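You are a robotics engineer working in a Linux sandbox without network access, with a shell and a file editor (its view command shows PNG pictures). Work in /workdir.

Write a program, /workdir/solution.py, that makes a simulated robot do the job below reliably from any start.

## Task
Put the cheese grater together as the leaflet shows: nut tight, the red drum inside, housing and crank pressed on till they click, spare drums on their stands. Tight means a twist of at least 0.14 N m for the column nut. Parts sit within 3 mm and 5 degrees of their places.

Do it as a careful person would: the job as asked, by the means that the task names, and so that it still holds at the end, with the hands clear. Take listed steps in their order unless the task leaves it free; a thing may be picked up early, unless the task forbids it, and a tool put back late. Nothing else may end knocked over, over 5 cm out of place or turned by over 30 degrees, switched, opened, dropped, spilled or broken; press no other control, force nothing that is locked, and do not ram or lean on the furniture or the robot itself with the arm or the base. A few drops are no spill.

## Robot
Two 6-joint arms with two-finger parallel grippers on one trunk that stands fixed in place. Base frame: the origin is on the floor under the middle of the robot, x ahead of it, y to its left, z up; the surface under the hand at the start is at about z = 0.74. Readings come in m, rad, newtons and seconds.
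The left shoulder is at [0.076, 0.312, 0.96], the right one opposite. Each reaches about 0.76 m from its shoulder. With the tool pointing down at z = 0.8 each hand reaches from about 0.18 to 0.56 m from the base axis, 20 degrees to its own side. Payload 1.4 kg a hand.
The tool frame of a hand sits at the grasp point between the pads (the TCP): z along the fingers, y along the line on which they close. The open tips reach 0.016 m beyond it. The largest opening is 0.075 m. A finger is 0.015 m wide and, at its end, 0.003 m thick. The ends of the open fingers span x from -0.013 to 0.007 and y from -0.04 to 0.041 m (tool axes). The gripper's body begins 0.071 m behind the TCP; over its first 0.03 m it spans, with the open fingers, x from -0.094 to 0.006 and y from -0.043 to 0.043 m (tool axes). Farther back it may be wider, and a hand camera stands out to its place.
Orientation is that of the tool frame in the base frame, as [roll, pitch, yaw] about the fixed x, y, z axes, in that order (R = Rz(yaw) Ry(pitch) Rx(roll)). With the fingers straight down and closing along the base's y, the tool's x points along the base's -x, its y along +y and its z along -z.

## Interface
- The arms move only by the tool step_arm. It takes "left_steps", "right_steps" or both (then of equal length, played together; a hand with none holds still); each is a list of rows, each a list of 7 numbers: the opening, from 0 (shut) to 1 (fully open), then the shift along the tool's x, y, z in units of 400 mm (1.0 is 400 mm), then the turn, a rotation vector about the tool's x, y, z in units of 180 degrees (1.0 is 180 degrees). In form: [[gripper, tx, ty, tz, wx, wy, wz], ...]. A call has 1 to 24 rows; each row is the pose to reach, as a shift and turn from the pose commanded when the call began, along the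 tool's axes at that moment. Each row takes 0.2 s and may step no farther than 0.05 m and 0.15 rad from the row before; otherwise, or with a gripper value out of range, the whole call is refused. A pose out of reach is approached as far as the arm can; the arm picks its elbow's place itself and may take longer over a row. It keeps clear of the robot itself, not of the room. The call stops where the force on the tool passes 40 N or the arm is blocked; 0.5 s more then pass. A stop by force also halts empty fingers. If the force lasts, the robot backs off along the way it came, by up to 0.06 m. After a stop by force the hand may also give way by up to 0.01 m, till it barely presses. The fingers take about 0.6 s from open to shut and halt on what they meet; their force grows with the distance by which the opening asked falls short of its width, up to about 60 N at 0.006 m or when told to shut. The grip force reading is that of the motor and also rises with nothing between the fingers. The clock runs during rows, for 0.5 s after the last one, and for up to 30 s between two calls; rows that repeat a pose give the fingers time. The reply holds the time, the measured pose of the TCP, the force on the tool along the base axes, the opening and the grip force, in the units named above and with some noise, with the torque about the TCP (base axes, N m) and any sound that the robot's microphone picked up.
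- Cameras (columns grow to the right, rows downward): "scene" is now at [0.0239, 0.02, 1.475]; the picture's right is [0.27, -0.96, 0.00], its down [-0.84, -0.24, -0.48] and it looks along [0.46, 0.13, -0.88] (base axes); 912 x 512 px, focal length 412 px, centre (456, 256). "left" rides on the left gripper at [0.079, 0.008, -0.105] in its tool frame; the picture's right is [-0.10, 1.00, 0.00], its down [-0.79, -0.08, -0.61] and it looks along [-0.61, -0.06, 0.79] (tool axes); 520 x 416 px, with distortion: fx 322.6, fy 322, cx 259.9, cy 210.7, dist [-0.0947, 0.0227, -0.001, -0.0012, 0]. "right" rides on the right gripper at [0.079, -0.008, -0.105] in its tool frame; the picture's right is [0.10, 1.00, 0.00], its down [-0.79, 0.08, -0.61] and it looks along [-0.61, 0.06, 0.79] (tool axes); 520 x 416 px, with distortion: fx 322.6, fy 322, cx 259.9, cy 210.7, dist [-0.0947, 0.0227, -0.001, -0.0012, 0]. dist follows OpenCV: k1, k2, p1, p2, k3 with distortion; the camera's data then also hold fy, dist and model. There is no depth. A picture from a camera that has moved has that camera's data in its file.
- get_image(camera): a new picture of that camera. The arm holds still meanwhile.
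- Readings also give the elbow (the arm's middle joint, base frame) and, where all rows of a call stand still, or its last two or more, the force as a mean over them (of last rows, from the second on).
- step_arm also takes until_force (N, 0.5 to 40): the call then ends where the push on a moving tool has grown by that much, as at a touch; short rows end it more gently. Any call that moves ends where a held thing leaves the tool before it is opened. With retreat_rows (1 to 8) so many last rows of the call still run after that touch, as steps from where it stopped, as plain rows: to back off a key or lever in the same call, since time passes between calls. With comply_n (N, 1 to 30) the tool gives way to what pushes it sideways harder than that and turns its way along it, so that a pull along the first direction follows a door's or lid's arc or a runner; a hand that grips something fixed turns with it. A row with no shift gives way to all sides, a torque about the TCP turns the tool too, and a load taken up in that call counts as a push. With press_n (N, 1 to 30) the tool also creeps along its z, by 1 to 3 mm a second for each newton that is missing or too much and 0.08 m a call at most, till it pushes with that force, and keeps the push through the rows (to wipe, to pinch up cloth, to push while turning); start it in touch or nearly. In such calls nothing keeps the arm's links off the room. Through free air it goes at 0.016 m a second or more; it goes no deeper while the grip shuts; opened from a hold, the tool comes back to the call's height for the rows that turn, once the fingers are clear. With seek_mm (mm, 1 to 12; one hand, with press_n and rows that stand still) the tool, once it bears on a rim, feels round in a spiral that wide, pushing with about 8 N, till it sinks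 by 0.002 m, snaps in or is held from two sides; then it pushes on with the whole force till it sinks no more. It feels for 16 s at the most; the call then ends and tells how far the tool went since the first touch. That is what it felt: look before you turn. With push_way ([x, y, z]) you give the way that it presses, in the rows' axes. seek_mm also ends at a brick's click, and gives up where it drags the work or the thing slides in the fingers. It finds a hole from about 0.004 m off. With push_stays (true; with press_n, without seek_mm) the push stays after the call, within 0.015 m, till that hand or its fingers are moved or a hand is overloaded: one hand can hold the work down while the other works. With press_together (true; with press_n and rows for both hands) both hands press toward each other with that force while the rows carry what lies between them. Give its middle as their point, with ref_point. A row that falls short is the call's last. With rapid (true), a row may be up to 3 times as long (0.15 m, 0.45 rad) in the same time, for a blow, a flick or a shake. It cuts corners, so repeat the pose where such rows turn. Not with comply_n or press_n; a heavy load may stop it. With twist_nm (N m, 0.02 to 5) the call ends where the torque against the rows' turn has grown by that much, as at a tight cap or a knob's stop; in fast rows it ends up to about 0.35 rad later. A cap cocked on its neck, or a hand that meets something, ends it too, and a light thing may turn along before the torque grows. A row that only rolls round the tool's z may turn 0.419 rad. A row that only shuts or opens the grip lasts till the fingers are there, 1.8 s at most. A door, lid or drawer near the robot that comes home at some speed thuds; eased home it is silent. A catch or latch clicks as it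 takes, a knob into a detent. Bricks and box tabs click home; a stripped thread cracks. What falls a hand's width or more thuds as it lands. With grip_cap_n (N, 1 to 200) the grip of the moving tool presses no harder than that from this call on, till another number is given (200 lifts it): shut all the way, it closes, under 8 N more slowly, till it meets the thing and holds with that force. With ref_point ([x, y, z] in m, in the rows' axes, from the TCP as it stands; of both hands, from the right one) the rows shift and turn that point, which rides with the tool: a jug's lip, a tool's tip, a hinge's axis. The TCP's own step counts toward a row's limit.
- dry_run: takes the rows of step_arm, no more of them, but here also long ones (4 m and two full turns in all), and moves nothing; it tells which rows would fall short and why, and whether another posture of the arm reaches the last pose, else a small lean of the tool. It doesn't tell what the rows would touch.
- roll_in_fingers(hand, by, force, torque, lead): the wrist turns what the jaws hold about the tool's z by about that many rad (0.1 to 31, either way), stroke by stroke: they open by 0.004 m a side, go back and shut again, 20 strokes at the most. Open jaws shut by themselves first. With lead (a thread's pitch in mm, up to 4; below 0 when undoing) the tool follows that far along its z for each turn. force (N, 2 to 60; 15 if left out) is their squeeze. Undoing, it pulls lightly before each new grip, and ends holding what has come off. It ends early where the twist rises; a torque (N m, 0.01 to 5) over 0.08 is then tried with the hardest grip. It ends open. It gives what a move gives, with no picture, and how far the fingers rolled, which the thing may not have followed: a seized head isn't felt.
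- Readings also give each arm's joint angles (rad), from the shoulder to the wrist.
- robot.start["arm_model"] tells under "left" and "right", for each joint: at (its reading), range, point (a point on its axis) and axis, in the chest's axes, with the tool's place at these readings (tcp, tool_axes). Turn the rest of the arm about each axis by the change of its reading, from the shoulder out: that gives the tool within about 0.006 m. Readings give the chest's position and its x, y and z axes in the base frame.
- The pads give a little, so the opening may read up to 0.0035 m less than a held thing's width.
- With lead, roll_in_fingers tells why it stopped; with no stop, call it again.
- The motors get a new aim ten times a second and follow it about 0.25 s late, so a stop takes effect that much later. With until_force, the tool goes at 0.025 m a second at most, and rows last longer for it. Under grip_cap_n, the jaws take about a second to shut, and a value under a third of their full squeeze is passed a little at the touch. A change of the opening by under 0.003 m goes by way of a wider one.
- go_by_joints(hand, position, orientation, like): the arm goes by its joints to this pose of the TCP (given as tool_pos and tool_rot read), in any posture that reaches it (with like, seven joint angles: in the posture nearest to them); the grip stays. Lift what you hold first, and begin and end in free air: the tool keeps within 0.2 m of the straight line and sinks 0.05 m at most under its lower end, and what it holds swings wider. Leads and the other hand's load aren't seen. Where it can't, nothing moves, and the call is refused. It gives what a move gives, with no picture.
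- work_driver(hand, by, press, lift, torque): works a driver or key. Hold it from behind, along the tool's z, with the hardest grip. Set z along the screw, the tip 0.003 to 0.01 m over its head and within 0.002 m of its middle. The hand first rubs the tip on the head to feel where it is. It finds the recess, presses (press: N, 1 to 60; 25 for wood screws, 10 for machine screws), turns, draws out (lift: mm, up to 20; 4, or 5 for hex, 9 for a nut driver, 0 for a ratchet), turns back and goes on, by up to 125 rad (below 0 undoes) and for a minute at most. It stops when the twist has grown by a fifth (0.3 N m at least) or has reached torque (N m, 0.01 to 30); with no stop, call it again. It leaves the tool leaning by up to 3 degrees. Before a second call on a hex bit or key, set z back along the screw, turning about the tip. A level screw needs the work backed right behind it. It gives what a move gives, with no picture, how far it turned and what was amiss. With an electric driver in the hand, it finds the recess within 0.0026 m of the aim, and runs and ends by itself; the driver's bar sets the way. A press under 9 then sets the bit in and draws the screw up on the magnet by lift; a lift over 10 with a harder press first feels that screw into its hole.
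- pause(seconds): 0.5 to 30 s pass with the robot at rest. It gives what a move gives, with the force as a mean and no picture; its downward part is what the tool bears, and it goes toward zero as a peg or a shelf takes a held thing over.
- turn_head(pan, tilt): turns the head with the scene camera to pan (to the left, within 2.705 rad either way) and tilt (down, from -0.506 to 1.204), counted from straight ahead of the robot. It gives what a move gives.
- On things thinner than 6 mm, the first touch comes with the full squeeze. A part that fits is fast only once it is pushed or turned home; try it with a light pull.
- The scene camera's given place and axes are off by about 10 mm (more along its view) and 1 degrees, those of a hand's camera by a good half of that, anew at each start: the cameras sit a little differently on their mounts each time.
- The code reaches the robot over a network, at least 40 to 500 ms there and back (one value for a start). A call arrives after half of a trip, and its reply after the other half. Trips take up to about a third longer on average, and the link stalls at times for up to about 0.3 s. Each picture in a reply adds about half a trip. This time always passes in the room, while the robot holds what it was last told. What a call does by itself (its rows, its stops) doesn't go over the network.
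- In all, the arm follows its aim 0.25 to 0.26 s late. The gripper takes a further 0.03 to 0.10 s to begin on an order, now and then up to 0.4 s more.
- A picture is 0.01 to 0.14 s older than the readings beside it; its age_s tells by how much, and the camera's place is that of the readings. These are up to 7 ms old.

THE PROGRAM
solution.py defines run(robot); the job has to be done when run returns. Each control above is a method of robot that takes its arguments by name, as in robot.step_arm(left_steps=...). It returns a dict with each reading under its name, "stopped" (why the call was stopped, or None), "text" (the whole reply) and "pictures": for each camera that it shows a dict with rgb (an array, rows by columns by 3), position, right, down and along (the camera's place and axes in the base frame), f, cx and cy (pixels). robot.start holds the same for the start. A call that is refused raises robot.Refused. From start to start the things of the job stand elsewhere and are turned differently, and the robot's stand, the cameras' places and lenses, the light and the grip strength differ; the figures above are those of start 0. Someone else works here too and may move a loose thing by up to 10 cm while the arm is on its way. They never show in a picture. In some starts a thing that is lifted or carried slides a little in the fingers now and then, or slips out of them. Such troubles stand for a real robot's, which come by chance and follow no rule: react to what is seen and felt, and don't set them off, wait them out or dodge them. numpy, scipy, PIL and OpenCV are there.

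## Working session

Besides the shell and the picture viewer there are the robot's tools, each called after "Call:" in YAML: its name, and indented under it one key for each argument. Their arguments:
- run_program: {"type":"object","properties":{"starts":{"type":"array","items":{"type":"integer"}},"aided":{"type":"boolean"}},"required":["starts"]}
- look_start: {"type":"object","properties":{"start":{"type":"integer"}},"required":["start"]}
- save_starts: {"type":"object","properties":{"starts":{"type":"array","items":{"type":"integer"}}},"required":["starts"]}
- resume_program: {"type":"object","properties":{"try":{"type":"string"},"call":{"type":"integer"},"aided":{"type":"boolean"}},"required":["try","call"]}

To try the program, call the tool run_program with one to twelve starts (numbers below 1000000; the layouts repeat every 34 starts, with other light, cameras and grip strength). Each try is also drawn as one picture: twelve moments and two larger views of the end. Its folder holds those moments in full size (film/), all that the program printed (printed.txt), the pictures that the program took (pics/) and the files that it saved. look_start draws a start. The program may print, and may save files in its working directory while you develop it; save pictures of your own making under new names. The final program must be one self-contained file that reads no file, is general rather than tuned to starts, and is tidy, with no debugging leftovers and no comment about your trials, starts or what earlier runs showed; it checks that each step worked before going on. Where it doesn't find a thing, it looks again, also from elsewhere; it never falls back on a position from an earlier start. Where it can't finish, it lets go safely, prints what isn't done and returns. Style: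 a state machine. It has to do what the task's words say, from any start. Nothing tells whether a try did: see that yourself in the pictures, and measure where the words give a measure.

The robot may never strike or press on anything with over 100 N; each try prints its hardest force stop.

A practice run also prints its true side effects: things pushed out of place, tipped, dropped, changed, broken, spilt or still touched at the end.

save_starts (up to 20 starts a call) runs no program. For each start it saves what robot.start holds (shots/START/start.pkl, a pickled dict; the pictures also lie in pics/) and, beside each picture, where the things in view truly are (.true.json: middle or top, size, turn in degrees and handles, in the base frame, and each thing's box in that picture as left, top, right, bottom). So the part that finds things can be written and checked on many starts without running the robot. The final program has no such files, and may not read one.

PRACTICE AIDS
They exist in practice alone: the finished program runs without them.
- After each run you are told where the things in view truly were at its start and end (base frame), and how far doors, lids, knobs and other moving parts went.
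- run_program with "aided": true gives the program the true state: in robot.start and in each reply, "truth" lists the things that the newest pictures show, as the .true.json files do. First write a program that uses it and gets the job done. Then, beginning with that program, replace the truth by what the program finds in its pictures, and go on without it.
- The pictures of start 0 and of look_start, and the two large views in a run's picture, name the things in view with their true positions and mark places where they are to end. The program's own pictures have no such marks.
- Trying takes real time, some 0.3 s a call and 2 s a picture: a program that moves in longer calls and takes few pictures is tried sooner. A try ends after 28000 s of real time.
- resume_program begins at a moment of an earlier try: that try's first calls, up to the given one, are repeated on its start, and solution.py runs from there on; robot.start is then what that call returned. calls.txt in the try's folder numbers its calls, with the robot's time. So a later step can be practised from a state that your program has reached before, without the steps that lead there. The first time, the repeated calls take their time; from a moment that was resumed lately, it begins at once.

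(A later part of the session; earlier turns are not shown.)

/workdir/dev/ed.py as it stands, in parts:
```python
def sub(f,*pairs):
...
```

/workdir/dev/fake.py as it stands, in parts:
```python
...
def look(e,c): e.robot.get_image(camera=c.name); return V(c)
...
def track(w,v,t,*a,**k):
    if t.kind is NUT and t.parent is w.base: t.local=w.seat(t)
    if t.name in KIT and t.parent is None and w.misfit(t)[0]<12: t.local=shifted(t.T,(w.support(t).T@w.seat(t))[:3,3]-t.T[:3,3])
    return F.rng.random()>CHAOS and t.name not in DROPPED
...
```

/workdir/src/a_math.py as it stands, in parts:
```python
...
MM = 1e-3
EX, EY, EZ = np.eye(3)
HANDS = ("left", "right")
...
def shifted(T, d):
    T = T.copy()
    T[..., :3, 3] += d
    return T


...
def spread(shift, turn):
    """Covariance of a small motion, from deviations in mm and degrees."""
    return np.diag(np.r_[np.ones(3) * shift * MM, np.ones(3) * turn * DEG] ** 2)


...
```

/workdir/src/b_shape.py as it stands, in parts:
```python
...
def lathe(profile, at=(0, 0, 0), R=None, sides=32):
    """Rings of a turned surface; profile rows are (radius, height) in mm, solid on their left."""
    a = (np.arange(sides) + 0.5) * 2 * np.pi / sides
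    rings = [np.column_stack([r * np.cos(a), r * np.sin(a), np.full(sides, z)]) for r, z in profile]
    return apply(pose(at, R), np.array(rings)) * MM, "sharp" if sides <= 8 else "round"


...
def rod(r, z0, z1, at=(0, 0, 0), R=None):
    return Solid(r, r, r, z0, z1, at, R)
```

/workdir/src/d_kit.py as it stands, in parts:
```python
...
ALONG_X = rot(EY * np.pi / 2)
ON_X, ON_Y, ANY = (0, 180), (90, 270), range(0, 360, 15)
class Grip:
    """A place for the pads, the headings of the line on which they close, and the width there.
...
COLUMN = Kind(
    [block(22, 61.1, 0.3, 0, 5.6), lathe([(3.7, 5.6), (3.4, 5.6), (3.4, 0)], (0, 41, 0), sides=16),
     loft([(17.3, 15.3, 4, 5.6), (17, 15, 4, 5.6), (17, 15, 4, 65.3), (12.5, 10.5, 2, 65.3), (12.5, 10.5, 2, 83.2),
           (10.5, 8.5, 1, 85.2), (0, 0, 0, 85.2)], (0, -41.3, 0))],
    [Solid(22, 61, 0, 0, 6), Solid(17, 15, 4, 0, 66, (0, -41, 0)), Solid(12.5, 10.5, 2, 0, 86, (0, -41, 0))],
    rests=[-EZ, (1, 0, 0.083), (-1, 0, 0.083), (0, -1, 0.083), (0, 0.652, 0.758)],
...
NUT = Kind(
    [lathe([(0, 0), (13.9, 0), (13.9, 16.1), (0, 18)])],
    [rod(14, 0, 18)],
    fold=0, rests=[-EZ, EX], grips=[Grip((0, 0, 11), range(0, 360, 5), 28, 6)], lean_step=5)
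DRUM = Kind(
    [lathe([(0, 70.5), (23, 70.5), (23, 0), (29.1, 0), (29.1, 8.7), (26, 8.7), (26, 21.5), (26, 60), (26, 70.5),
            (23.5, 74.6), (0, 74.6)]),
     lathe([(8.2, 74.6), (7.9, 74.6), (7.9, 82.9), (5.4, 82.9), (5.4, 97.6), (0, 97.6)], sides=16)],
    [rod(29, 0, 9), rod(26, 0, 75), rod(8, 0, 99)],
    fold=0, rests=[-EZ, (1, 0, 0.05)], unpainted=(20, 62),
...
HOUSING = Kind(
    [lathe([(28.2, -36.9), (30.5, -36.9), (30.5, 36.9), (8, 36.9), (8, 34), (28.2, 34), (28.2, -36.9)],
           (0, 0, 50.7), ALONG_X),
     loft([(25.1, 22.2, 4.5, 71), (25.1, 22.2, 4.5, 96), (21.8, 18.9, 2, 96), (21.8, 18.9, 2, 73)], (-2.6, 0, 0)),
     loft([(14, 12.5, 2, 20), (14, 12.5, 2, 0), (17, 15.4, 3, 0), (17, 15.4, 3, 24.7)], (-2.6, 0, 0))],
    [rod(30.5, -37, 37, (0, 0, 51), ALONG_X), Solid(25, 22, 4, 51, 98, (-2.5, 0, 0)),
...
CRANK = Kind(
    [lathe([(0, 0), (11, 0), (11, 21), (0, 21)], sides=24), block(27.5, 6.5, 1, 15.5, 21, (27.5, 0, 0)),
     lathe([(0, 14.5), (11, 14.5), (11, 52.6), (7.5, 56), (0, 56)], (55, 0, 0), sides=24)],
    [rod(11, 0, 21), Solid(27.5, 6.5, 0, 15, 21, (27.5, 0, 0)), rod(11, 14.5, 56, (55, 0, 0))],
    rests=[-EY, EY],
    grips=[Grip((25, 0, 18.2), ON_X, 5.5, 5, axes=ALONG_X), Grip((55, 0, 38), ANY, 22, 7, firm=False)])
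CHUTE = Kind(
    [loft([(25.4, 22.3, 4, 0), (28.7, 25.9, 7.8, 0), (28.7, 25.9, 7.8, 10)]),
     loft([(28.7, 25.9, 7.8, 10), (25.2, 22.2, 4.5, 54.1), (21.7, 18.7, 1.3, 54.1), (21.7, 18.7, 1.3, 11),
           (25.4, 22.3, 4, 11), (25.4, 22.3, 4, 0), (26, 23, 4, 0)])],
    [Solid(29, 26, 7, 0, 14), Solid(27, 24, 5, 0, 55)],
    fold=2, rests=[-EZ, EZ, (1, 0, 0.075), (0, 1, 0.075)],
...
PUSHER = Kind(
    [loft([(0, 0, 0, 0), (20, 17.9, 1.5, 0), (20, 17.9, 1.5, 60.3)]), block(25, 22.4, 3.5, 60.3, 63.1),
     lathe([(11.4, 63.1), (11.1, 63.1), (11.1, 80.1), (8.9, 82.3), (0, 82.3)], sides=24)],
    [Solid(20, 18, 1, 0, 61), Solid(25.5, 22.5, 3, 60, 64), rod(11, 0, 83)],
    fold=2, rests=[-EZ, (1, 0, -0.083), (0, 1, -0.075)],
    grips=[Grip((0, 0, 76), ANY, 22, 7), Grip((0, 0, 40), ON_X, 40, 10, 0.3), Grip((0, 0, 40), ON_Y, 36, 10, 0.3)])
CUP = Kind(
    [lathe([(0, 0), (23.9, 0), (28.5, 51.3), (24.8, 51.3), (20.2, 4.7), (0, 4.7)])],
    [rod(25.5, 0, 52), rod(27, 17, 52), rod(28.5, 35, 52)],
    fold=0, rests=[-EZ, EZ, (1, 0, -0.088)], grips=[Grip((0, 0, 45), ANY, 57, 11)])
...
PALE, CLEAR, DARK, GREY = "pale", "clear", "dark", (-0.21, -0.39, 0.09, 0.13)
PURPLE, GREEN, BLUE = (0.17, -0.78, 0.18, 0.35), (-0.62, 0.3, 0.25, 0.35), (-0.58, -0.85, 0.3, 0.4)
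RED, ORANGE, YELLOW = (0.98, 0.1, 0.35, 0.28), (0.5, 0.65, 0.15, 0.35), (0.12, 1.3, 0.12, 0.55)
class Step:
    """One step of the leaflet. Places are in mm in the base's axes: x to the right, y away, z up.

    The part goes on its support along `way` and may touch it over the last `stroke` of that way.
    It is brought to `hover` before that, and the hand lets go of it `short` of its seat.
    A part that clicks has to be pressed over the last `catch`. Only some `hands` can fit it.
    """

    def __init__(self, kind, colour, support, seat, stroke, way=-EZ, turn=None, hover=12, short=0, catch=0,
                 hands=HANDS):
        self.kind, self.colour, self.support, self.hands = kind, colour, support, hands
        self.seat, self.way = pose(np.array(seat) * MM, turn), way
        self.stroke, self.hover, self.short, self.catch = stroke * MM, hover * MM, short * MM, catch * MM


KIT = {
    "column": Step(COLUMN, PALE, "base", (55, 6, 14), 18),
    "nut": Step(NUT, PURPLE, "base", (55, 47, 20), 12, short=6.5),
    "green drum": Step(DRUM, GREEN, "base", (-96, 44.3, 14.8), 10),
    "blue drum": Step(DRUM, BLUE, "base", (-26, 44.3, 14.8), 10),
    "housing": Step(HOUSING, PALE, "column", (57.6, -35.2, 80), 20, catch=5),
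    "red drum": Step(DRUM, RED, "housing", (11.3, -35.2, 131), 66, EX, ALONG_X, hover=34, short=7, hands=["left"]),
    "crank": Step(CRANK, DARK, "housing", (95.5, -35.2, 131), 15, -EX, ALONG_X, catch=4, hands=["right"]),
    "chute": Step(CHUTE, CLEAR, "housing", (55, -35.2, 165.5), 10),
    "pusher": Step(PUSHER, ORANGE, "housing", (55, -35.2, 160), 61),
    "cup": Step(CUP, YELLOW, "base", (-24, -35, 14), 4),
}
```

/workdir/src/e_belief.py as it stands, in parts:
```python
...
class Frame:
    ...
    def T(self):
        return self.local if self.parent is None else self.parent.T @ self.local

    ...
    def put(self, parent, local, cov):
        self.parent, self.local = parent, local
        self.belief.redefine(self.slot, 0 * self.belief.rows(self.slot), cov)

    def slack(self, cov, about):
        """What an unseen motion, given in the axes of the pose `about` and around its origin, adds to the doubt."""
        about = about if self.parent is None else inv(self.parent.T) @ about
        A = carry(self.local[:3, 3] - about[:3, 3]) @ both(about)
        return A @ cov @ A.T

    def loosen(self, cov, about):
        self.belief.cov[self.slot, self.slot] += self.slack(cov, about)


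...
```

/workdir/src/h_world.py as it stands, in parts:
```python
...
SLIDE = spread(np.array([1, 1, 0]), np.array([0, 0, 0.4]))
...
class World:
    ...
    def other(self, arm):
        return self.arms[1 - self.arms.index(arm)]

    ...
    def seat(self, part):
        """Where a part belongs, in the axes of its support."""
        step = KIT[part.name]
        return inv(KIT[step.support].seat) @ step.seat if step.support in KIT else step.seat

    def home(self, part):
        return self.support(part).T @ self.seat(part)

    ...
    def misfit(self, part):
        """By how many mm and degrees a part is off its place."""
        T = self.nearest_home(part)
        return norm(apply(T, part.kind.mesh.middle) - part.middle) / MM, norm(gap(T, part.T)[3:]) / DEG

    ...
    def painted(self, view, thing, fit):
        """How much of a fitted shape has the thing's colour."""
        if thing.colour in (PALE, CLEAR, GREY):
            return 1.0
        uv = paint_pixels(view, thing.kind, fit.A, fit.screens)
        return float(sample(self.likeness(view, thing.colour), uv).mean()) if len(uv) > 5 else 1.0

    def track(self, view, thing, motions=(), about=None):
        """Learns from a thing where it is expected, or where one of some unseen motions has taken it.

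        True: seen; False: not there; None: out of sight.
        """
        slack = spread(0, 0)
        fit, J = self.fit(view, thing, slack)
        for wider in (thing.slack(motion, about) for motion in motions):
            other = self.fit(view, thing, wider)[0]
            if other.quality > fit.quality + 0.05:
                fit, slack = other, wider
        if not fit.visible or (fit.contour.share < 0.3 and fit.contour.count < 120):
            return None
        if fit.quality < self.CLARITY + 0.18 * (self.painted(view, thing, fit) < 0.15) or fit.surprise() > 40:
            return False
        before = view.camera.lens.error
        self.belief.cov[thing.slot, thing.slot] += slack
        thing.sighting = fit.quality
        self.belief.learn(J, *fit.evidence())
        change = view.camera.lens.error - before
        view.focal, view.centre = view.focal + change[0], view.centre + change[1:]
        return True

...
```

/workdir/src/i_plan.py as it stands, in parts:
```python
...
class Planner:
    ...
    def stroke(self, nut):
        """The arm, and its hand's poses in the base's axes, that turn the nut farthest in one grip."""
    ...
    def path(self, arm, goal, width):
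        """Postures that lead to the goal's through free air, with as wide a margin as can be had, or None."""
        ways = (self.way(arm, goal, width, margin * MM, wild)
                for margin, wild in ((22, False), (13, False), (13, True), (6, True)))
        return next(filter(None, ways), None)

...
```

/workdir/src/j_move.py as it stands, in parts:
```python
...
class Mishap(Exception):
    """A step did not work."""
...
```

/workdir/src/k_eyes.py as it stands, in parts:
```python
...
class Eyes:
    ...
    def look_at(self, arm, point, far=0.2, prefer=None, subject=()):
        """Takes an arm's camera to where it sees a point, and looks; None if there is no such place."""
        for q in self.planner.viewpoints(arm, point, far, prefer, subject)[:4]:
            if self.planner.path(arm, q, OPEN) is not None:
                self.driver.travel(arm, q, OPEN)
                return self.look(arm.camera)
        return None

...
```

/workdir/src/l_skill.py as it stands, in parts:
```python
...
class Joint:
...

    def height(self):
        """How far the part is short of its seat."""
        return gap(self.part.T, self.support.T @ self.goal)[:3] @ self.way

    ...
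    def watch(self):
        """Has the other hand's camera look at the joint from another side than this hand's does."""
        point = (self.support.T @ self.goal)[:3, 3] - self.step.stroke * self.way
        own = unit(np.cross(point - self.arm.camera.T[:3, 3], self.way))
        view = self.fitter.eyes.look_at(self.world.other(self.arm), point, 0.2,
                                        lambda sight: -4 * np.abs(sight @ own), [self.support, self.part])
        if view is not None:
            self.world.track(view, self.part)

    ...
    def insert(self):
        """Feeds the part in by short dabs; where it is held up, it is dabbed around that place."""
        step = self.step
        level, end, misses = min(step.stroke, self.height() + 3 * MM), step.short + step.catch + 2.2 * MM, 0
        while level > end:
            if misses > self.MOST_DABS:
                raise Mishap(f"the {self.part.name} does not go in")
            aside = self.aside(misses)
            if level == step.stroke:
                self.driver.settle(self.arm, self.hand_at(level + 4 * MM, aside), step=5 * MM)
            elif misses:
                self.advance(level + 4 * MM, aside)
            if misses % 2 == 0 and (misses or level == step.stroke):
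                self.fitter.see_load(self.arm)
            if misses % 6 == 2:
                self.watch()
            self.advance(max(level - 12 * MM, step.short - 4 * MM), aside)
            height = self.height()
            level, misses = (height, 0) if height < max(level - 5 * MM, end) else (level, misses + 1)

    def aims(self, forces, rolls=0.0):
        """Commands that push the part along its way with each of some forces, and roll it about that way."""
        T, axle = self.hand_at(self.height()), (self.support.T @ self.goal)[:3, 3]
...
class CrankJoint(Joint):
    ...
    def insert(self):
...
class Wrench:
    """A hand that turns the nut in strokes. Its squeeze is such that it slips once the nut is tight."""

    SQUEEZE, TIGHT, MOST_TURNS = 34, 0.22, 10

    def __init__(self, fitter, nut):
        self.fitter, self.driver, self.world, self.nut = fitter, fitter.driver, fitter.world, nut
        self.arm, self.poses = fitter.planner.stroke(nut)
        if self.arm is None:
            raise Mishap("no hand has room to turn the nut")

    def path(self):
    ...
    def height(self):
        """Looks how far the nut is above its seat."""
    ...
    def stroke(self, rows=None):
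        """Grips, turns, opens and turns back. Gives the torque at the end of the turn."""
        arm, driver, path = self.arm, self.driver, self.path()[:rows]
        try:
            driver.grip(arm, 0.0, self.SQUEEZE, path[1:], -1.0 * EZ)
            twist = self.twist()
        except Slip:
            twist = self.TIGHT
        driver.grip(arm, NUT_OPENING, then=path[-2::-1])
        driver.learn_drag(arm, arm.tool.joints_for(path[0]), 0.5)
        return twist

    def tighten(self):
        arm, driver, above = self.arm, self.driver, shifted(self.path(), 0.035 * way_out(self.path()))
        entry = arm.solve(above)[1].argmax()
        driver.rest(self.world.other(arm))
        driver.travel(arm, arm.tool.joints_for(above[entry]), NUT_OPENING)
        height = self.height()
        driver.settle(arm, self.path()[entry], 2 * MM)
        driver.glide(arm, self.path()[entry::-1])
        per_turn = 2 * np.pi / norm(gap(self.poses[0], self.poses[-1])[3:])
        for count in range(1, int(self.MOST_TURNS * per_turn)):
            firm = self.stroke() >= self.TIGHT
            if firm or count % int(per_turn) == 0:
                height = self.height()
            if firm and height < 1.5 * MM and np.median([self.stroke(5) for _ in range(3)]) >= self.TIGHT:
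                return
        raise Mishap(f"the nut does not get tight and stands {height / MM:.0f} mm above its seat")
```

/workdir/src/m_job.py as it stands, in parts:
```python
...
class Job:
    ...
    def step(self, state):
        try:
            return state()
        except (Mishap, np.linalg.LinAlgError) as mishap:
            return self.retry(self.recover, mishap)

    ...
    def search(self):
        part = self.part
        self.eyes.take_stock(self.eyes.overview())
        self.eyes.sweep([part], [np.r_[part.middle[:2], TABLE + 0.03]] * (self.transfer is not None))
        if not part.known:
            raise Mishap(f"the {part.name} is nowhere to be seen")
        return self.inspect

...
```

```bash
cd /workdir; cat src/m_job.py; cat dev/tail.py dev/e5.py dev/ed.py dev/mk.py; sed -n 1,75p src/a_math.py
```

```text
# ----------------------------------------------------------------------------
# The job
# ----------------------------------------------------------------------------

class Job:
    """The state machine. Each state is a method that returns the next one, or None at the end."""

    MOST_MISHAPS, MOST_REVIEWS = 7, 3

    def __init__(self, robot):
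        self.world = World(robot.start)
        self.planner = Planner(self.world)
        self.driver = Driver(robot, self.world, self.planner)
        self.eyes = Eyes(robot, self.world, self.planner, self.driver)
        self.fitter = Fitter(self.world, self.planner, self.driver, self.eyes)
        self.part = self.transfer = self.joint = None
        self.mishaps = self.reviews = 0
        self.shunned = []

    def step(self, state):
        try:
            return state()
        except (Mishap, np.linalg.LinAlgError) as mishap:
            return self.retry(self.recover, mishap)

    def retry(self, state, trouble):
        print(f"Trouble: {trouble}.")
        self.mishaps += 1
        return state if self.mishaps <= self.MOST_MISHAPS else self.finish

    def survey(self):
        """Finds the base and the parts with the head's camera."""
        self.driver.park()
        for pan, tilt in ((0.0, 1.1), (0.25, 0.95), (-0.25, 0.95), (0.0, 1.2)):
            self.eyes.turn_head(pan, tilt)
            view = self.eyes.look(self.world.head)
            if self.world.find_base(view):
                self.eyes.take_stock(view)
                return self.calibrate
        raise Mishap("the base is nowhere to be seen")

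    def calibrate(self):
        world = self.world
        for arm in world.arms:
            self.driver.rest(world.other(arm))
            self.eyes.calibrate(arm)
        self.eyes.sweep(world.loose)
        world.clutter = np.array([world.parts[name].middle[:2] for name in ("red drum", "crank")])
        return self.choose

    def choose(self):
        """Takes up the leaflet's next step."""
        self.part = next((part for part in self.world.parts.values() if not part.seated), None)
        self.mishaps, self.shunned, self.driver.latched = 0, [], False
        if self.part is None:
            return self.review
        return self.inspect if self.part.known and self.eyes.all_in_place() else self.search

    def search(self):
        part = self.part
        self.eyes.take_stock(self.eyes.overview())
        self.eyes.sweep([part], [np.r_[part.middle[:2], TABLE + 0.03]] * (self.transfer is not None))
        if not part.known:
            raise Mishap(f"the {part.name} is nowhere to be seen")
        return self.inspect

    def inspect(self):
        """Sees from close by how the part lies."""
        world, part = self.world, self.part
        if part.kind is CRANK:
            self.eyes.read_shaft()
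        view = self.eyes.look_at(self.eyes.nearer_arm(part.middle), part.middle, 0.14 + 1.6 * part.kind.mesh.radius,
                                 lambda sight: 4 * np.abs(sight[:, 2] + 0.78), [part])
        if view is not None and not (world.find(view, part, part.middle) or world.find(view, part, part.middle, 0.12)):
            part.known = False
            raise Mishap(f"the {part.name} is not where it was")
        return self.plan

    def plan(self):
        self.transfer = self.planner.transfer(self.part, self.shunned)
        if self.transfer is None or len(self.shunned) > 2 * self.MOST_MISHAPS:
            raise Mishap(f"no hand can take the {self.part.name} to its place")
        return self.pick

    def pick(self):
        self.driver.rest(self.world.other(self.transfer.arm))
        if not self.fitter.approach(self.part, self.transfer):
            raise Mishap(f"the {self.part.name} is not where it was")
        self.shunned.append((self.transfer.arm, self.transfer.family))
        self.fitter.grasp(self.part, self.transfer)
        return self.carry

    def carry(self):
        """Takes the part to its seat, or to a stopover from which it can be taken there."""
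        world, part, arm, target = self.world, self.part, self.transfer.arm, self.transfer.target
        joint = CrankJoint if part.kind is CRANK else Joint
        if world.engaged(part):
            self.joint = joint(self.fitter, arm, world.nearest_home(part))
            return self.fit
        self.fitter.lift(arm)
        for _ in range(2 * target.seat):
            goal = self.planner.placing(arm, self.planner.seats(part))
            if goal is not None:
                self.joint = joint(self.fitter, arm, shifted(goal, KIT[part.name].short * world.way(part)))
                if self.joint.bring():
                    return self.fit
        self.joint = None
        self.fitter.set_down(arm, None if target.seat else target)
        return self.inspect

    def fit(self):
        self.joint.fit()
        self.joint = None
        return {"nut": self.tighten, "red drum": self.push_home}.get(self.part.name, self.verify)

    def tighten(self):
        wrench = Wrench(self.fitter, self.part)
        wrench.tighten()
        self.fitter.back_off(wrench.arm)
        self.world.fix(self.part)
        return self.choose

    def push_home(self):
        prop = Prop(self.fitter, self.world.arms[0])
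        prop.bring()
        prop.push(Prop.LIGHT + min(self.mishaps, 3))
        prop.leave()
        self.part.local = self.world.nearest_home(self.part)
        self.part.loosen(spread(np.array([0.5, 0.5, 2]), 0.5), self.part.T)
        return self.verify

    def verify(self):
        """Looks, from several sides if need be, whether the part is at its place."""
        world, part, arm, seen = self.world, self.part, self.transfer.arm, False
        for attempt in range(3):
            view = self.eyes.look_again(arm, part) if attempt else self.eyes.look(arm.camera)
            if view is not None and world.track(view, part, [spread(3, 3), spread(8, 8)], pose(part.middle)):
                seen, (shift, turn) = True, world.misfit(part)
                if part.kind is NUT and world.engaged(part):
                    return self.tighten
                if shift < 2.6 and turn < 4 and (self.driver.latched or not KIT[part.name].catch):
                    world.fix(part)
                    return self.choose
        if not seen:
            part.known = False
            raise Mishap(f"the {part.name} is not seen at its place")
        nearly = part.name == "red drum" and world.engaged(part) and world.misfit(part)[0] < 20
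        return self.retry(self.push_home if nearly else self.plan, f"the {part.name} is not home")

    def review(self):
        """Clears the hands away and checks that the parts which merely stand there still do."""
        world, view = self.world, self.eyes.overview()
        self.reviews += 1
        for part in (world.parts[name] for name in ("green drum", "blue drum", "pusher", "cup")):
            if self.reviews < self.MOST_REVIEWS and world.track(view, part, [spread(2, 1)], pose(part.middle)) is False:
                self.part, part.seated = part, False
                part.ride_on(None)
                return self.verify
        return self.finish

    def free_hands(self):
        """A part that is held is left in its seat if it has entered that, and else put down."""
        joint, self.joint = self.joint, None
        for arm in sorted(self.world.arms, key=lambda arm: arm.load is None):
            if arm.load is not None:
                self.driver.grip(arm, 0.0)
            if arm.holding and not (joint and joint.entered()):
                if joint and joint.near():
                    joint.withdraw()
                self.fitter.set_down(arm)
            elif arm.load is not None or arm.opening == 0 or self.planner.hemmed_in(arm):
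                self.fitter.let_go(arm)

    def recover(self):
        world, part = self.world, self.part
        self.free_hands()
        if part is None:
            return self.calibrate if world.base.known else self.survey
        if self.eyes.base_lost:
            self.eyes.overview()
        if part.known and world.misfit(part)[0] < KIT[part.name].stroke / MM + 8:
            return self.verify
        return self.search

    def finish(self):
        for step in (self.free_hands, self.driver.park):
            try:
                step()
            except Mishap as mishap:
                print(f"Trouble: {mishap}.")
        missing = [part.name for part in self.world.parts.values() if not part.seated]
        print("Not done: " + ", ".join(missing) + "." if missing else "The grater is assembled.")


def run(robot):
    job = Job(robot)
    state = job.survey
    while state is not None:
        state = job.step(state)

# ---- dev harness ----
import pickle, io, time, traceback, os, sys
np.set_printoptions(precision=1,suppress=True,linewidth=200)
_G=globals()
_TN={'base':'grater base','column':'grater column','nut':'column nut','green drum':'fine drum','blue drum':'medium drum','red drum':'coarse drum','housing':'grater housing','crank':'grater crank','chute':'feed chute','pusher':'food pusher','cup':'catch cup'}
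_OUT=[None]
def say(*a):
    if _OUT[0] is None: _OUT[0]=open('o.txt','w')
    _OUT[0].write(' '.join(map(str,a))+'\n'); _OUT[0].flush()
def _named():
    d={k:v for k,v in _G.items() if isinstance(v,Kind) or (isinstance(v,type) and v.__module__==Kind.__module__)}
    for k,v in list(d.items()):
        if isinstance(v,Kind) and v in GRASPS: d['grasps '+k]=GRASPS[v]
    return d
class _P(pickle.Pickler):
    def __init__(s,f): super().__init__(f); s.ids={id(v):k for k,v in _named().items()}
    def persistent_id(s,o): return 'robot' if isinstance(o,Rec) else s.ids.get(id(o))
def dump(o,path):
    with open(path,'wb') as f: _P(f).dump(o)
def load(path,robot=None):
    u=pickle.Unpickler(open(path,'rb')); d=_named(); d['robot']=robot
    class U(pickle.Unpickler):
        def persistent_load(s,k): return d[k]
    return U(open(path,'rb')).load()
class Rec:
    def __init__(s,r,n=0): s.r=r; s.start=r.start; s.Refused=r.Refused; s.n=n; s.f=open('log.pkl','wb'); s.truth={}; s.last=r.start; s.job=None; pickle.dump(('start',n,{},r.start),s.f)
    def after(s):
        if s.job and os.path.exists('w%03d.pkl'%s.n): dump(s.job.world,'a%03d.pkl'%s.n)
    def __getattr__(s,name):
        def f(**kw):
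            s.after(); r=getattr(s.r,name)(**kw); s.n+=1
            pickle.dump((name,s.n,kw,r),s.f); s.f.flush()
            if name=='get_image':
                s.truth={t['name']:t for t in (r.get('truth') or [])} if not isinstance(r.get('truth'),dict) else {t['name']:t for t in r['truth']['things']}
                if s.job: dump(s.job.world,'w%03d.pkl'%s.n)
                say('  #%d pic %s'%(s.n,kw['camera']))
            else:
                s.last=r
                notes=[l for l in r['text'].split('\n') if l and not l.startswith(('left_','right_','chest','head','clock','right joints','left joints','stop'))]
                if notes or r['stopped']: say('  #%d NOTE'%s.n,r['stopped'],notes)
            return r
        return f
def _hook(rec):
    tr,fit,find,settle=World.track,World.fit,World.find,Driver.settle
    def fit2(w,v,t,sl):
        r=fit(w,v,t,sl)
        if not sl.any() or r[0].quality>_G['_FIT'].quality+.05: _G['_FIT']=r[0]
        return r
    def terr(t):
        e=rec.truth.get(_TN.get(t.name)); return '' if e is None else 'err %s tilt %.1f/%d'%((t.middle-e['centre'])*1e3,np.arccos(np.clip(t.T[2,2],-1,1))/DEG,e['tilt'])
    def tr2(w,v,t,*a,**k):
        r=tr(w,v,t,*a,**k); f=_G['_FIT']
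        if r is not None and (r is False or VERBOSE or t is rec.job.part): say('     %s %s q%.2f n%d s%.0f d%s %s'%(t.name,r,f.quality,f.contour.count,f.surprise(),np.r_[f.step[:3]*1e3,f.step[3:6]/DEG],terr(t)))
        return r
    def find2(w,v,t,*a,**k):
        r=find(w,v,t,*a,**k); say('     find',t.name,r,'%.2f'%getattr(t,'score',0),terr(t) if r else ''); return r
    def settle2(d,arm,T,*a,**k):
        n=rec.n; r=settle(d,arm,T,*a,**k); g=gap(arm.tool.T,T)
        if VERBOSE: say('  settle',rec.n-n,g[:3]*1e3,g[3:]/DEG,'drag',arm.drag.ravel()*1e3)
        return r
    adv,twist,height,glide=Joint.advance,Wrench.twist,Wrench.height,Joint.push
    def adv2(j,*a,**k): adv(j,*a,**k); st(j,'to %.0f'%(a[0]*1e3))
    def twist2(w):
        r=twist(w); say('   twist %.2f'%r,REC.last[w.arm.hand+'_wrist_torque'],w.arm.width,gap(w.path()[-1],w.arm.tool.T)[:3]*1e3); return r
    def height2(w):
        r=height(w); say('   height %.1f'%(r*1e3)); tru('nut','base'); return r
    def glide2(j,f,r=0.):
        glide(j,f,r); st(j,'push %.0f roll %.0f'%(f[-1],np.ravel(r)[-1]/DEG))
    Joint.advance,Wrench.twist,Wrench.height,Joint.push=adv2,twist2,height2,glide2
    sv=World.shaft_vote
    def sv2(w,v):
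        z=sv(w,v); say('   shaft vote %.3f %.1f'%(abs(z),np.angle(z)/6/DEG)); return z
    World.shaft_vote=sv2
    _G['print']=lambda *a: say('PRINT',*a)
    World.track,World.fit,World.find,Driver.settle=tr2,fit2,find2,settle2
def drive(robot,stop=None):
    rec=Rec(robot,RESUME[1] if RESUME else 0); _hook(rec); _G['REC']=rec
    if RESUME:
        job,name=load('/workdir/runs/%s/s%03d.pkl'%RESUME,rec); state=getattr(job,name)
    else: job=Job(rec); state=job.survey
    rec.job=job; t0=time.time()
    try:
        while state:
            dump((job,state.__name__),'s%03d.pkl'%rec.n)
            say('== #%d t=%.0f real=%.0f cpu=%.0f %s %s'%(rec.n,rec.last.get('clock',0),time.time()-t0,time.process_time(),state.__name__,job.part.name if job.part else ''))
            if stop and stop(job,state): break
            name=state.__name__; state=job.step(state) if hasattr(job,'step') else state()
            if name=='plan' and job.transfer: t=job.transfer; say('   plan',t.arm.hand,'tilt %.0f'%(np.arccos(-(job.part.T@t.grasp)[2,2])/DEG),'at',t.grasp[:3,3]*1e3,'w',t.width,'seat',t.target.seat,'cost %.1f'%t.cost)
            if name=='verify': p=job.part; say('   misfit %.1f mm %.1f deg'%job.world.misfit(p),'in base',(inv(job.world.base.T)@p.T)[:3,3]*1e3); tru(p.name,'base')
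    except Exception: say(traceback.format_exc())
    rec.after(); return job
def st(j,tag):
    a=j.arm; o=[j.height()]; d=gap(j.support.T@j.goal,j.part.T); say('   >',tag,'#%d'%REC.n,'h %.1f'%(o[0]*1e3),d[:3]*1e3,d[3:]/DEG,'F',REC.last[a.hand+'_ft_force'],'w',a.width,*([] if not getattr(j,'prop',None) else ['P',gap(j.prop.hand_at(0),j.prop.arm.tool.T)[:3]*1e3,REC.last[j.prop.arm.hand+'_ft_force']]))
def tru(*ns):
    for n in ns:
        e=REC.truth.get(_TN[n])
        if e: say('   truth',n,e['centre'],e['yaw'],e['tilt'])
def run(robot): drive(robot,lambda j,s:j.mishaps>=4)
def sub(f,*pairs):
    f=f if '/' in f else __import__('glob').glob(f'/workdir/src/{f}_*.py')[0]
    s=open(f).read()
    for a,b in zip(pairs[::2],pairs[1::2]):
        if isinstance(a,tuple):
            i=s.index(a[0]); j=s.index(a[1],i+1) if a[1] else len(s); s=s[:i]+b+s[j:]
        else:
            assert a in s,(f,a)
            s=s.replace(a,b)
    open(f,'w').write(s)
"""mk.py [experiment file] [run dir, call]"""
import glob,sys,os
s=''.join(open(f).read() for f in sorted(glob.glob('/workdir/src/*.py')))
a=sys.argv[1:]
if a:
    s+='\nVERBOSE=%s\nRESUME=%r\n'%(os.environ.get('V','0'),(a[1],int(a[2])) if len(a)>1 else None)+open('/workdir/dev/tail.py').read()
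    s+=open(a[0]).read() if a[0]!='-' else 'def run(robot): drive(robot)\n'
compile(s,'s','exec'); open('/workdir/solution.py','w').write(s)
import re
from itertools import product

import cv2
import numpy as np
from scipy.linalg import block_diag
from scipy.spatial import cKDTree
from scipy.spatial.transform import Rotation

DEG = np.pi / 180
MM = 1e-3
EX, EY, EZ = np.eye(3)
HANDS = ("left", "right")


# ----------------------------------------------------------------------------
# Rigid motions
# ----------------------------------------------------------------------------

def unit(v):
    v = np.asarray(v, float)
    return v / (np.linalg.norm(v, axis=-1, keepdims=True) + 1e-12)


def norm(v):
    return float(np.linalg.norm(v))


def rot(w):
    return cv2.Rodrigues(np.asarray(w, float))[0]


def rotvec(R):
    return Rotation.from_matrix(R[:3, :3]).as_rotvec()


def pose(p=(0, 0, 0), R=None):
    T = np.eye(4)
    T[:3, 3] = p
    if R is not None:
        T[:3, :3] = R
    return T


def inv(T):
    return pose(-T[:3, :3].T @ T[:3, 3], T[:3, :3].T)


def apply(T, pts):
    if T.ndim == 3:
        return pts @ T[:, :3, :3].transpose(0, 2, 1) + T[:, None, :3, 3]
    return np.asarray(pts, float) @ T[:3, :3].T + T[:3, 3]


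def shifted(T, d):
    T = T.copy()
    T[..., :3, 3] += d
    return T


def turned(T, w, about):
    R = rot(w)
    return pose(about + R @ (T[:3, 3] - about), R @ T[:3, :3])


def gap(A, B):
    """Shift and turn, in the common frame, that lead from pose A to pose B."""
    return np.r_[B[:3, 3] - A[:3, 3], rotvec(B[:3, :3] @ A[:3, :3].T)]


def nudged(T, d):
    return pose(T[:3, 3] + d[:3], rot(d[3:]) @ T[:3, :3])


def carry(d):
```

```bash
cd /workdir; cat > dev/seats.py <<'E'
import glob,re,sys,numpy as np
np.set_printoptions(precision=1,suppress=True,linewidth=200)
d={}
for pre in sys.argv[1].split(','):
  for f in sorted(glob.glob(f'/workdir/runs/{pre}*/o.txt')):
    part=None
    for l in open(f):
        if l.startswith('=='): part=' '.join(l.split()[6:])
        m=re.search(r'misfit ([\d.]+) mm ([\d.]+) deg in base \[(.*)\]',l)
        if m and float(m[1])<6: d.setdefault(part,[]).append([float(m[1]),float(m[2])]+list(map(float,m[3].split())))
for k,v in d.items():
    v=np.array(v); print(k,len(v),'mean',v.mean(0),'sd',v.std(0),'max',v.max(0)[:2])
E
python3 dev/seats.py 025,031; grep -h -A40 'fit pusher' runs/031_start40/o.txt | grep '>' | cut -c1-130 | head -24; cat runs/031*/o.txt | grep twist | awk '{print $2}' | sort -n | uniq -c | awk '{printf "%s:%s ",$2,$1}'; cat dev/sum.py
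```

```text
column 12 mean [ 0.9  0.7 54.9  6.1 14.2] sd [0.4 0.4 0.3 0.3 0.7] max [1.7 1.7]
green drum 8 mean [  1.3   0.3 -96.1  44.4  15.8] sd [0.4 0.1 0.6 0.4 0.5] max [2.  0.5]
blue drum 8 mean [  1.2   0.3 -26.2  45.   15.4] sd [0.4 0.1 0.6 0.4 0.4] max [2.  0.4]
housing 8 mean [  1.1   1.5  56.9 -33.8  81.2] sd [0.5 0.5 0.9 1.  1. ] max [1.8 2.5]
red drum 8 mean [  1.5   0.8  11.8 -34.5 131.7] sd [0.5 0.6 0.6 0.4 0.3] max [2.2 2.1]
crank 8 mean [  1.6   1.1  95.5 -34.4 132. ] sd [0.6 0.4 0.7 0.6 0.8] max [2.5 1.6]
chute 7 mean [  0.9   1.   54.5 -34.8 167.8] sd [0.3 0.8 0.3 0.6 0.4] max [1.2 2.6]
pusher 7 mean [  1.6   1.3  54.8 -35.5 163. ] sd [0.6 0.5 1.1 1.2 0.6] max [2.4 2. ]
cup 7 mean [  1.7   1.1 -23.2 -34.3  15.4] sd [0.4 0.7 0.4 0.7 0.4] max [2.3 2.1]
nut 2 mean [ 5.7  0.2 54.8 47.1 25.6] sd [0.1 0.  0.1 0.  0.1] max [5.8 0.2]
   > to 49 #304 h 56.5 [-0.9 -0.2 56.5] [-0.4 -0.6 -0.1] F [2.7, -2.2, 3.9] w 0.0205
   > to 49 #306 h 56.6 [-0.8  0.7 56.6] [-0.4 -0.6 -0.1] F [3.3, -1.9, 1.9] w 0.0205
   > to 49 #311 h 50.3 [ 0.8  0.3 50.3] [ 0.1  0.1 -0.2] F [3.3, -1.8, 1.4] w 0.0205
   > to 38 #312 h 39.6 [ 0.1 -0.  39.6] [-0.  -0.1  0. ] F [4.1, -2.2, 2.4] w 0.0205
   > to 28 #313 h 30.5 [ 0.3  0.7 30.5] [-0.2 -0.3  0.1] F [4.5, -2.1, 1.6] w 0.0205
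   > to 19 #314 h 20.4 [ 0.1 -0.3 20.4] [-0.  -0.1  0. ] F [1.7, -0.9, 0.0] w 0.0205
   > to 8 #315 h 15.0 [ 0.   0.1 15. ] [-0.4 -0.5  0.1] F [3.4, -1.1, 3.3] w 0.0205
   > to 3 #316 h 10.6 [-0.3 -0.3 10.6] [-0.1 -0.4 -0.2] F [2.9, -0.7, 3.8] w 0.0205
   > to 19 #317 h 11.8 [-0.   0.6 11.8] [ 0.4  0.5 -0.1] F [-4.0, 2.2, -5.4] w 0.0205
   > to 3 #318 h 9.2 [0.1 0.7 9.2] [-0.2 -0.4 -0.2] F [3.3, -1.4, 2.1] w 0.0205
   > to -3 #319 h 5.1 [-0.2 -0.2  5.1] [-0.3 -0.6 -0.2] F [2.4, -1.7, 2.1] w 0.0205
   > to 13 #320 h 5.8 [-0.6  0.6  5.8] [ 0.5  0.7 -0.1] F [-4.8, 2.6, -5.1] w 0.0205
   > to -3 #321 h 4.5 [-0.3  0.9  4.5] [-0.1 -0.3 -0.1] F [3.1, -2.2, 1.6] w 0.0205
   > to 13 #322 h 4.8 [-0.8  0.8  4.8] [ 0.5  0.9 -0.1] F [-4.6, 3.2, -5.5] w 0.0205
   > to -3 #326 h 0.7 [-1.6  0.6  0.7] [ 0.1  0.2 -0.1] F [3.6, -2.2, 2.8] w 0.0205
-0.18:1 -0.13:2 -0.12:2 -0.11:2 -0.10:5 -0.09:2 -0.08:5 -0.07:5 -0.06:6 -0.05:2 -0.04:6 -0.03:11 -0.02:5 -0.01:9 -0.00:2 0.00:9 0.01:14 0.02:12 0.03:24 0.04:14 0.05:17 0.06:16 0.07:12 0.08:15 0.09:12 0.10:13 0.11:10 0.12:9 0.13:8 0.14:11 0.15:6 0.16:4 0.17:8 0.18:2 0.19:3 0.20:5 0.21:1 0.22:2 0.23:1 0.26:2 0.28:1 0.30:6 0.31:1 0.32:1 0.33:1 0.35:5 0.36:1 0.37:1 0.39:1 0.40:2 0.41:1 0.44:1 0.45:1 0.46:1 0.47:1 0.50:1 0.52:1 """sum.py [n runs | prefix]: one line per part"""
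import sys,glob,re,os
a=sys.argv[1] if len(sys.argv)>1 else sorted(os.listdir('/workdir/runs'))[-1][:3]
os.system('date')
for r in sorted(glob.glob(f'/workdir/runs/{a}*')):
    print('####',os.path.basename(r)); o=''; dabs=0; part='-'
    if not os.path.exists(r+'/o.txt'): print(open(r+'/printed.txt').read()[-600:]); continue
    for l in open(r+'/o.txt'):
        m=re.match(r'== #(\d+) t=(\d+).*cpu=\d+ (\w+) ?(.*)',l)
        if m:
            n,t,s,p=m.groups()
            if s=='choose': o+=(' d%d'%dabs if dabs else '')+' |'; dabs=0
            elif p!=part: part=p; o+=' %s#%s'%(p[:3].upper(),n)
            if s=='search': o+=' search'
        elif 'plan ' in l: w=l.split(); o+=' %s%s%s'%(w[1][0],w[3],'' if 'seat True' in l else '*')
        elif '> to' in l: dabs+=1
        elif 'misfit' in l: w=l.split(); o+=' (%s,%s)'%(w[1],w[3])
        elif 'PRINT' in l: o+=' [#%s %s]'%(n,l[6:].replace('Trouble: ','').replace('; the commanded pose is now the measured one','').strip()[:90])
        elif 'heard' in l: o+=' <%s>'%re.search(r"heard: ([^']*)",l).group(1)
        elif 'NOTE stopped' in l: o+=' <stop%s>'%l.split()[0]
        elif 'Error' in l: o+=' !!'+l.strip()
    print(o,'t=',t)
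```

```bash
cd /workdir; cat > /tmp/p1.py <<'E'
import sys; sys.path.insert(0,'/workdir/dev')
from ed import sub
sub('d',
'''    [lathe([(0, 0), (13.9, 0), (13.9, 16.1), (0, 18)])],
    [rod(14, 0, 18)],
    fold=0, rests=[-EZ, EX], grips=[Grip((0, 0, 11), range(0, 360, 5), 28, 6)], lean_step=5)''',
'''    [lathe([(0, 13), (3.2, 13), (3.2, 0), (13.75, 0), (13.75, 17.55), (0, 17.55)])],
    [rod(14, 0, 18)],
    fold=0, rests=[-EZ, EX], lean_step=5,
    grips=[Grip((0, 0, 11), range(0, 360, 5), 28, 6), Grip((0, 0, 7), ANY, 28, 6, firm=False)])''',
'''    A part that clicks has to be pressed over the last `catch`. Only some `hands` can fit it.
    """

    def __init__(self, kind, colour, support, seat, stroke, way=-EZ, turn=None, hover=12, short=0, catch=0,
                 hands=HANDS):''',
'''    A part that clicks has to be pressed over the last `catch`; over the last `slide` its own weight
    takes it home. Only some `hands` can fit it.
    """

    def __init__(self, kind, colour, support, seat, stroke, way=-EZ, turn=None, hover=12, short=0, catch=0, slide=0,
                 hands=HANDS):''',
'''        self.stroke, self.hover, self.short, self.catch = stroke * MM, hover * MM, short * MM, catch * MM
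''','''        self.stroke, self.hover, self.short, self.catch, self.slide = np.array([stroke, hover, short, catch, slide]) * MM
''',
('KIT = {',None),
'''KIT = {
    "column": Step(COLUMN, PALE, "base", (55, 6, 14), 18),
    "nut": Step(NUT, PURPLE, "base", (55, 47, 20), 12, short=6.5),
    "green drum": Step(DRUM, GREEN, "base", (-96, 44.5, 15.3), 10),
    "blue drum": Step(DRUM, BLUE, "base", (-26, 44.5, 15.3), 10),
    "housing": Step(HOUSING, PALE, "column", (57.6, -35.2, 80.6), 20, catch=5),
    "red drum": Step(DRUM, RED, "housing", (11.6, -35.2, 131.3), 66, EX, ALONG_X, hover=34, short=7, hands=["left"]),
    "crank": Step(CRANK, DARK, "housing", (95.8, -35.2, 131.3), 15, -EX, ALONG_X, catch=4, hands=["right"]),
    "chute": Step(CHUTE, CLEAR, "housing", (55, -35.2, 166.8), 10),
    "pusher": Step(PUSHER, ORANGE, "housing", (55, -35.2, 162), 60, slide=20),
    "cup": Step(CUP, YELLOW, "base", (-24, -35, 15), 4, slide=4),
}
''')
sub('h',
('        slack = spread(0, 0)\n        fit, J = self.fit','        if not fit.visible or'),
'''        slacks = [spread(0, 0)] + [thing.slack(motion, about) for motion in motions]
        fits = [self.fit(view, thing, slack) for slack in slacks]
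        paints = [self.painted(view, thing, fit) for fit, _ in fits]
        best = np.argmax([fit.quality * (1 + 0.5 * paints[k]) - 0.075 * k for k, (fit, _) in enumerate(fits)])
        fit, J = fits[best]
''',
'0.18 * (self.painted(view, thing, fit) < 0.15)','0.18 * (paints[best] < 0.15)',
'thing.slot] += slack\n        thing.sighting = fit.quality\n','thing.slot] += slacks[best]\n')
sub('l',
'''            level, misses = (height, 0) if height < max(level - 5 * MM, end) else (level, misses + 1)
''','''            level, misses = (height, 0) if height < max(level - 5 * MM, end) else (level, misses + 1)
            if misses and height < step.slide:
                return
''',
'''        view = self.fitter.eyes.look_at(self.world.other(self.arm), point, 0.2,
                                        lambda sight: -4 * np.abs(sight @ own), [self.support, self.part])
''','''        fingers = self.arm.tool.T[:3, 2]
        view = self.fitter.eyes.look_at(self.world.other(self.arm), point, 0.2,
                                        lambda sight: 5 * np.abs(np.abs(sight @ own) - 0.8) + 2 * sight @ fingers,
                                        [self.support, self.part])
''',
('    def height(self):\n        """Looks how far the nut','    def twist'),
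'''    def stands_proud(self):
        """Looks whether the nut is still above its seat, as far as that can be seen from here."""
        world, base, nut = self.world, self.world.base, self.nut
        base.loosen(0.3 * SLIDE, base.T)
        nut.put(base, shifted(world.seat(nut), 3 * MM * EZ), spread(np.array([0.3, 0.3, 4]), 0.3))
        return world.track(self.fitter.eyes.look(self.arm.camera), nut) and world.misfit(nut)[0] > self.PROUD

''',
'SQUEEZE, TIGHT, MOST_TURNS = 34, 0.22, 10','SQUEEZE, TIGHT, MOST_TURNS, PROUD = 34, 0.22, 10, 1.6',
'''            twist = self.TIGHT
''','''            twist = self.TIGHT
        if arm.width < 20 * MM:
            raise Mishap("the fingers do not find the nut on its stud")
''',
'''        height = self.height()
        driver.settle''','''        self.stands_proud()
        driver.settle''',
('            if firm or count %',None),
'''            proud = (firm or count % int(per_turn) == 0) and self.stands_proud()
            if firm and not proud and np.median([self.stroke(5) for _ in range(3)]) >= self.TIGHT:
                return
        raise Mishap("the nut does not get tight")
''')
E
python3 /tmp/p1.py; grep -h -B1 -A3 'height' runs/031_start43/o.txt | grep -E 'height|truth nut' | tail -8; cat dev/fake.py
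```

```text
   height 2.7
   truth nut [0.647, -0.044, 0.784] -54.0 0
   height 1.9
   truth nut [0.647, -0.044, 0.783] -45.0 0
   height 0.8
   truth nut [0.647, -0.044, 0.782] -36.0 0
   height 0.6
   truth nut [0.647, -0.045, 0.781] 85.0 0
"""fake.py starts [chaos] : runs solution.py (dev build) on a kinematic stand-in with perfect sight"""
import sys,os,pickle,time,json,glob
src=open('/workdir/solution.py').read(); exec(compile(src,'/workdir/solution.py','exec'))
exec(open('/workdir/dev/lib.py').read().split('\n',3)[3])
CHAOS=float(sys.argv[2]) if len(sys.argv)>2 else 0
class Fake:
    class Refused(Exception): pass
    def __init__(s,n):
        s.start=pickle.load(open(f'/workdir/shots/{n}/start.pkl','rb')); s.W=fakeworld(n); s.t=0; s.rng=np.random.default_rng(n)
        s.ch={a.hand:a.chain for a in s.W.arms}; s.q={h:np.array(s.start[h+'_joint angles'])[Chain.USED] for h in HANDS}
        s.T={h:s.ch[h].forward(s.q[h]) for h in HANDS}; s.w={h:.075 for h in HANDS}; s.text=''; s.low=1
    def reply(s,stopped=None):
        s.t+=.9; r=dict(clock=s.t,stopped=stopped,text=s.text); s.text=''
        for h in HANDS:
            T=s.ch[h].forward(s.q[h]); r.update({h+'_joint angles':np.insert(s.q[h],2,0),h+'_tool_pos':T[:3,3],h+'_tool_rot':Rotation.from_matrix(T[:3,:3]).as_euler('xyz'),h+'_grip_width':s.w[h],h+'_ft_force':[0]*3,h+'_wrist_torque':[0]*3})
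        return r
    def to(s,h,T):
        a=REC.job.world.arms[HANDS.index(h)]; q,room=s.ch[h].inverse(T); s.T[h]=T
        if not np.allclose(s.ch[h].forward(q[0]),T,atol=2e-3) or (q[0]<s.ch[h].low).any() or (q[0]>s.ch[h].high).any(): s.text='hand out of reach %s'%q[0]
        if s.pressing: return
        b=(Driver.FRICTION+Driver.FRICTION_PER_LOAD*np.abs(a.tool.factors(q[0])[1]))/Driver.STIFFNESS; s.q[h]=np.clip(s.q[h],q[0]-b,q[0]+b)
    pressing=False
    def go_by_joints(s,hand,position,orientation,like): s.to(hand,pose(position,Rotation.from_euler('xyz',orientation).as_matrix())); return s.reply()
    def turn_head(s,**k): return s.reply()
    def pause(s,**k): return s.reply()
    def get_image(s,camera): s.t+=1; return dict(pictures={})
    def step_arm(s,**k):
        f=sys._getframe(); s.pressing=False; stopped=None
        while f: s.pressing|=f.f_code.co_name in ('press','push','worm_on'); f=f.f_back
        if s.pressing: s.text='click'
        if s.pressing and REC.job.joint: p=REC.job.part; p.local=inv(p.parent.T)@REC.job.world.nearest_home(p)
        for h in HANDS:
            T0=P=s.T[h]; j=REC.job; a=j.world.arms[HANDS.index(h)]
            for x in k.get(h+'_steps',[]):
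                T=T0@pose(np.array(x[1:4])*.4,rot(np.array(x[4:])*np.pi)); g=gap(P,T); P=T
                if norm(g[:3])>.05 or norm(g[3:])>.15 or not 0<=x[0]<=1: raise s.Refused('row %s %s'%(g,x[0]))
                s.to(h,T); s.t+=.2
                if x[0]: s.w[h]=x[0]*.075
                elif a.load is None and s.w[h]: s.w[h]=j.transfer.width-.001 if j.transfer.arm is a and norm(j.part.middle-a.tool.T[:3,3])<.09 else .027 if j.part.kind is NUT else 0
            if a.load is not None and s.w[h] and s.rng.random()<CHAOS/2: s.w[h]=0; stopped='the held thing left the tool'; DROPPED.add(a.load.name)
        s.pressing=False
        return s.reply(stopped)
class V:
    def __init__(s,c): s.camera=c; s.T=c.T
DROPPED=set()
def look(e,c): e.robot.get_image(camera=c.name); return V(c)
def find(w,v,t,near=None,reach=0,**k):
    o={**F.W.parts,'base':F.W.base,'board':F.W.board,'leaflet':F.W.leaflet}[t.name]
    if not o.known: o.put(None,o.kind.laid(np.eye(3),F.W.base.T[:3,3]+[-.1,.48,0],TABLE),spread(0,0)); o.known=True
    if t.name in KIT and F.rng.random()<CHAOS: return False
    if not t.known or t.name in DROPPED: t.put(None,o.T,spread(0,0)); DROPPED.discard(t.name)
    t.known=True; return True
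def track(w,v,t,*a,**k):
    if t.kind is NUT and t.parent is w.base: t.local=w.seat(t)
    if t.name in KIT and t.parent is None and w.misfit(t)[0]<12: t.local=shifted(t.T,(w.support(t).T@w.seat(t))[:3,3]-t.T[:3,3])
    return F.rng.random()>CHAOS and t.name not in DROPPED
World.shaft_vote=lambda w,v: np.exp(6j*F.rng.random()); Eyes.look=look; World.find=find; World.track=track; World.find_base=lambda w,v: all([find(w,v,t) for t in (w.base,w.board,w.leaflet)]); Wrench.twist=lambda w:.3
dump=lambda *a:None
def _hook(rec): _G['print']=lambda *a: say('PRINT',*a)
import builtins
for n in eval(sys.argv[1]):
    os.makedirs(f'/tmp/f/{n}',exist_ok=True); os.chdir(f'/tmp/f/{n}'); _OUT[0]=None; F=Fake(n); t=time.time(); run(F); o=open('o.txt').read().split('\n')
    builtins.print(n,'t=%.0f calls %d cpu %.0f'%(F.t,REC.n,time.time()-t),[p.name for p in REC.job.world.parts.values() if not p.seated],[l[:110] for l in o if 'PRINT' in l or 'Error' in l or 'reach' in l][-6:],flush=True)
```

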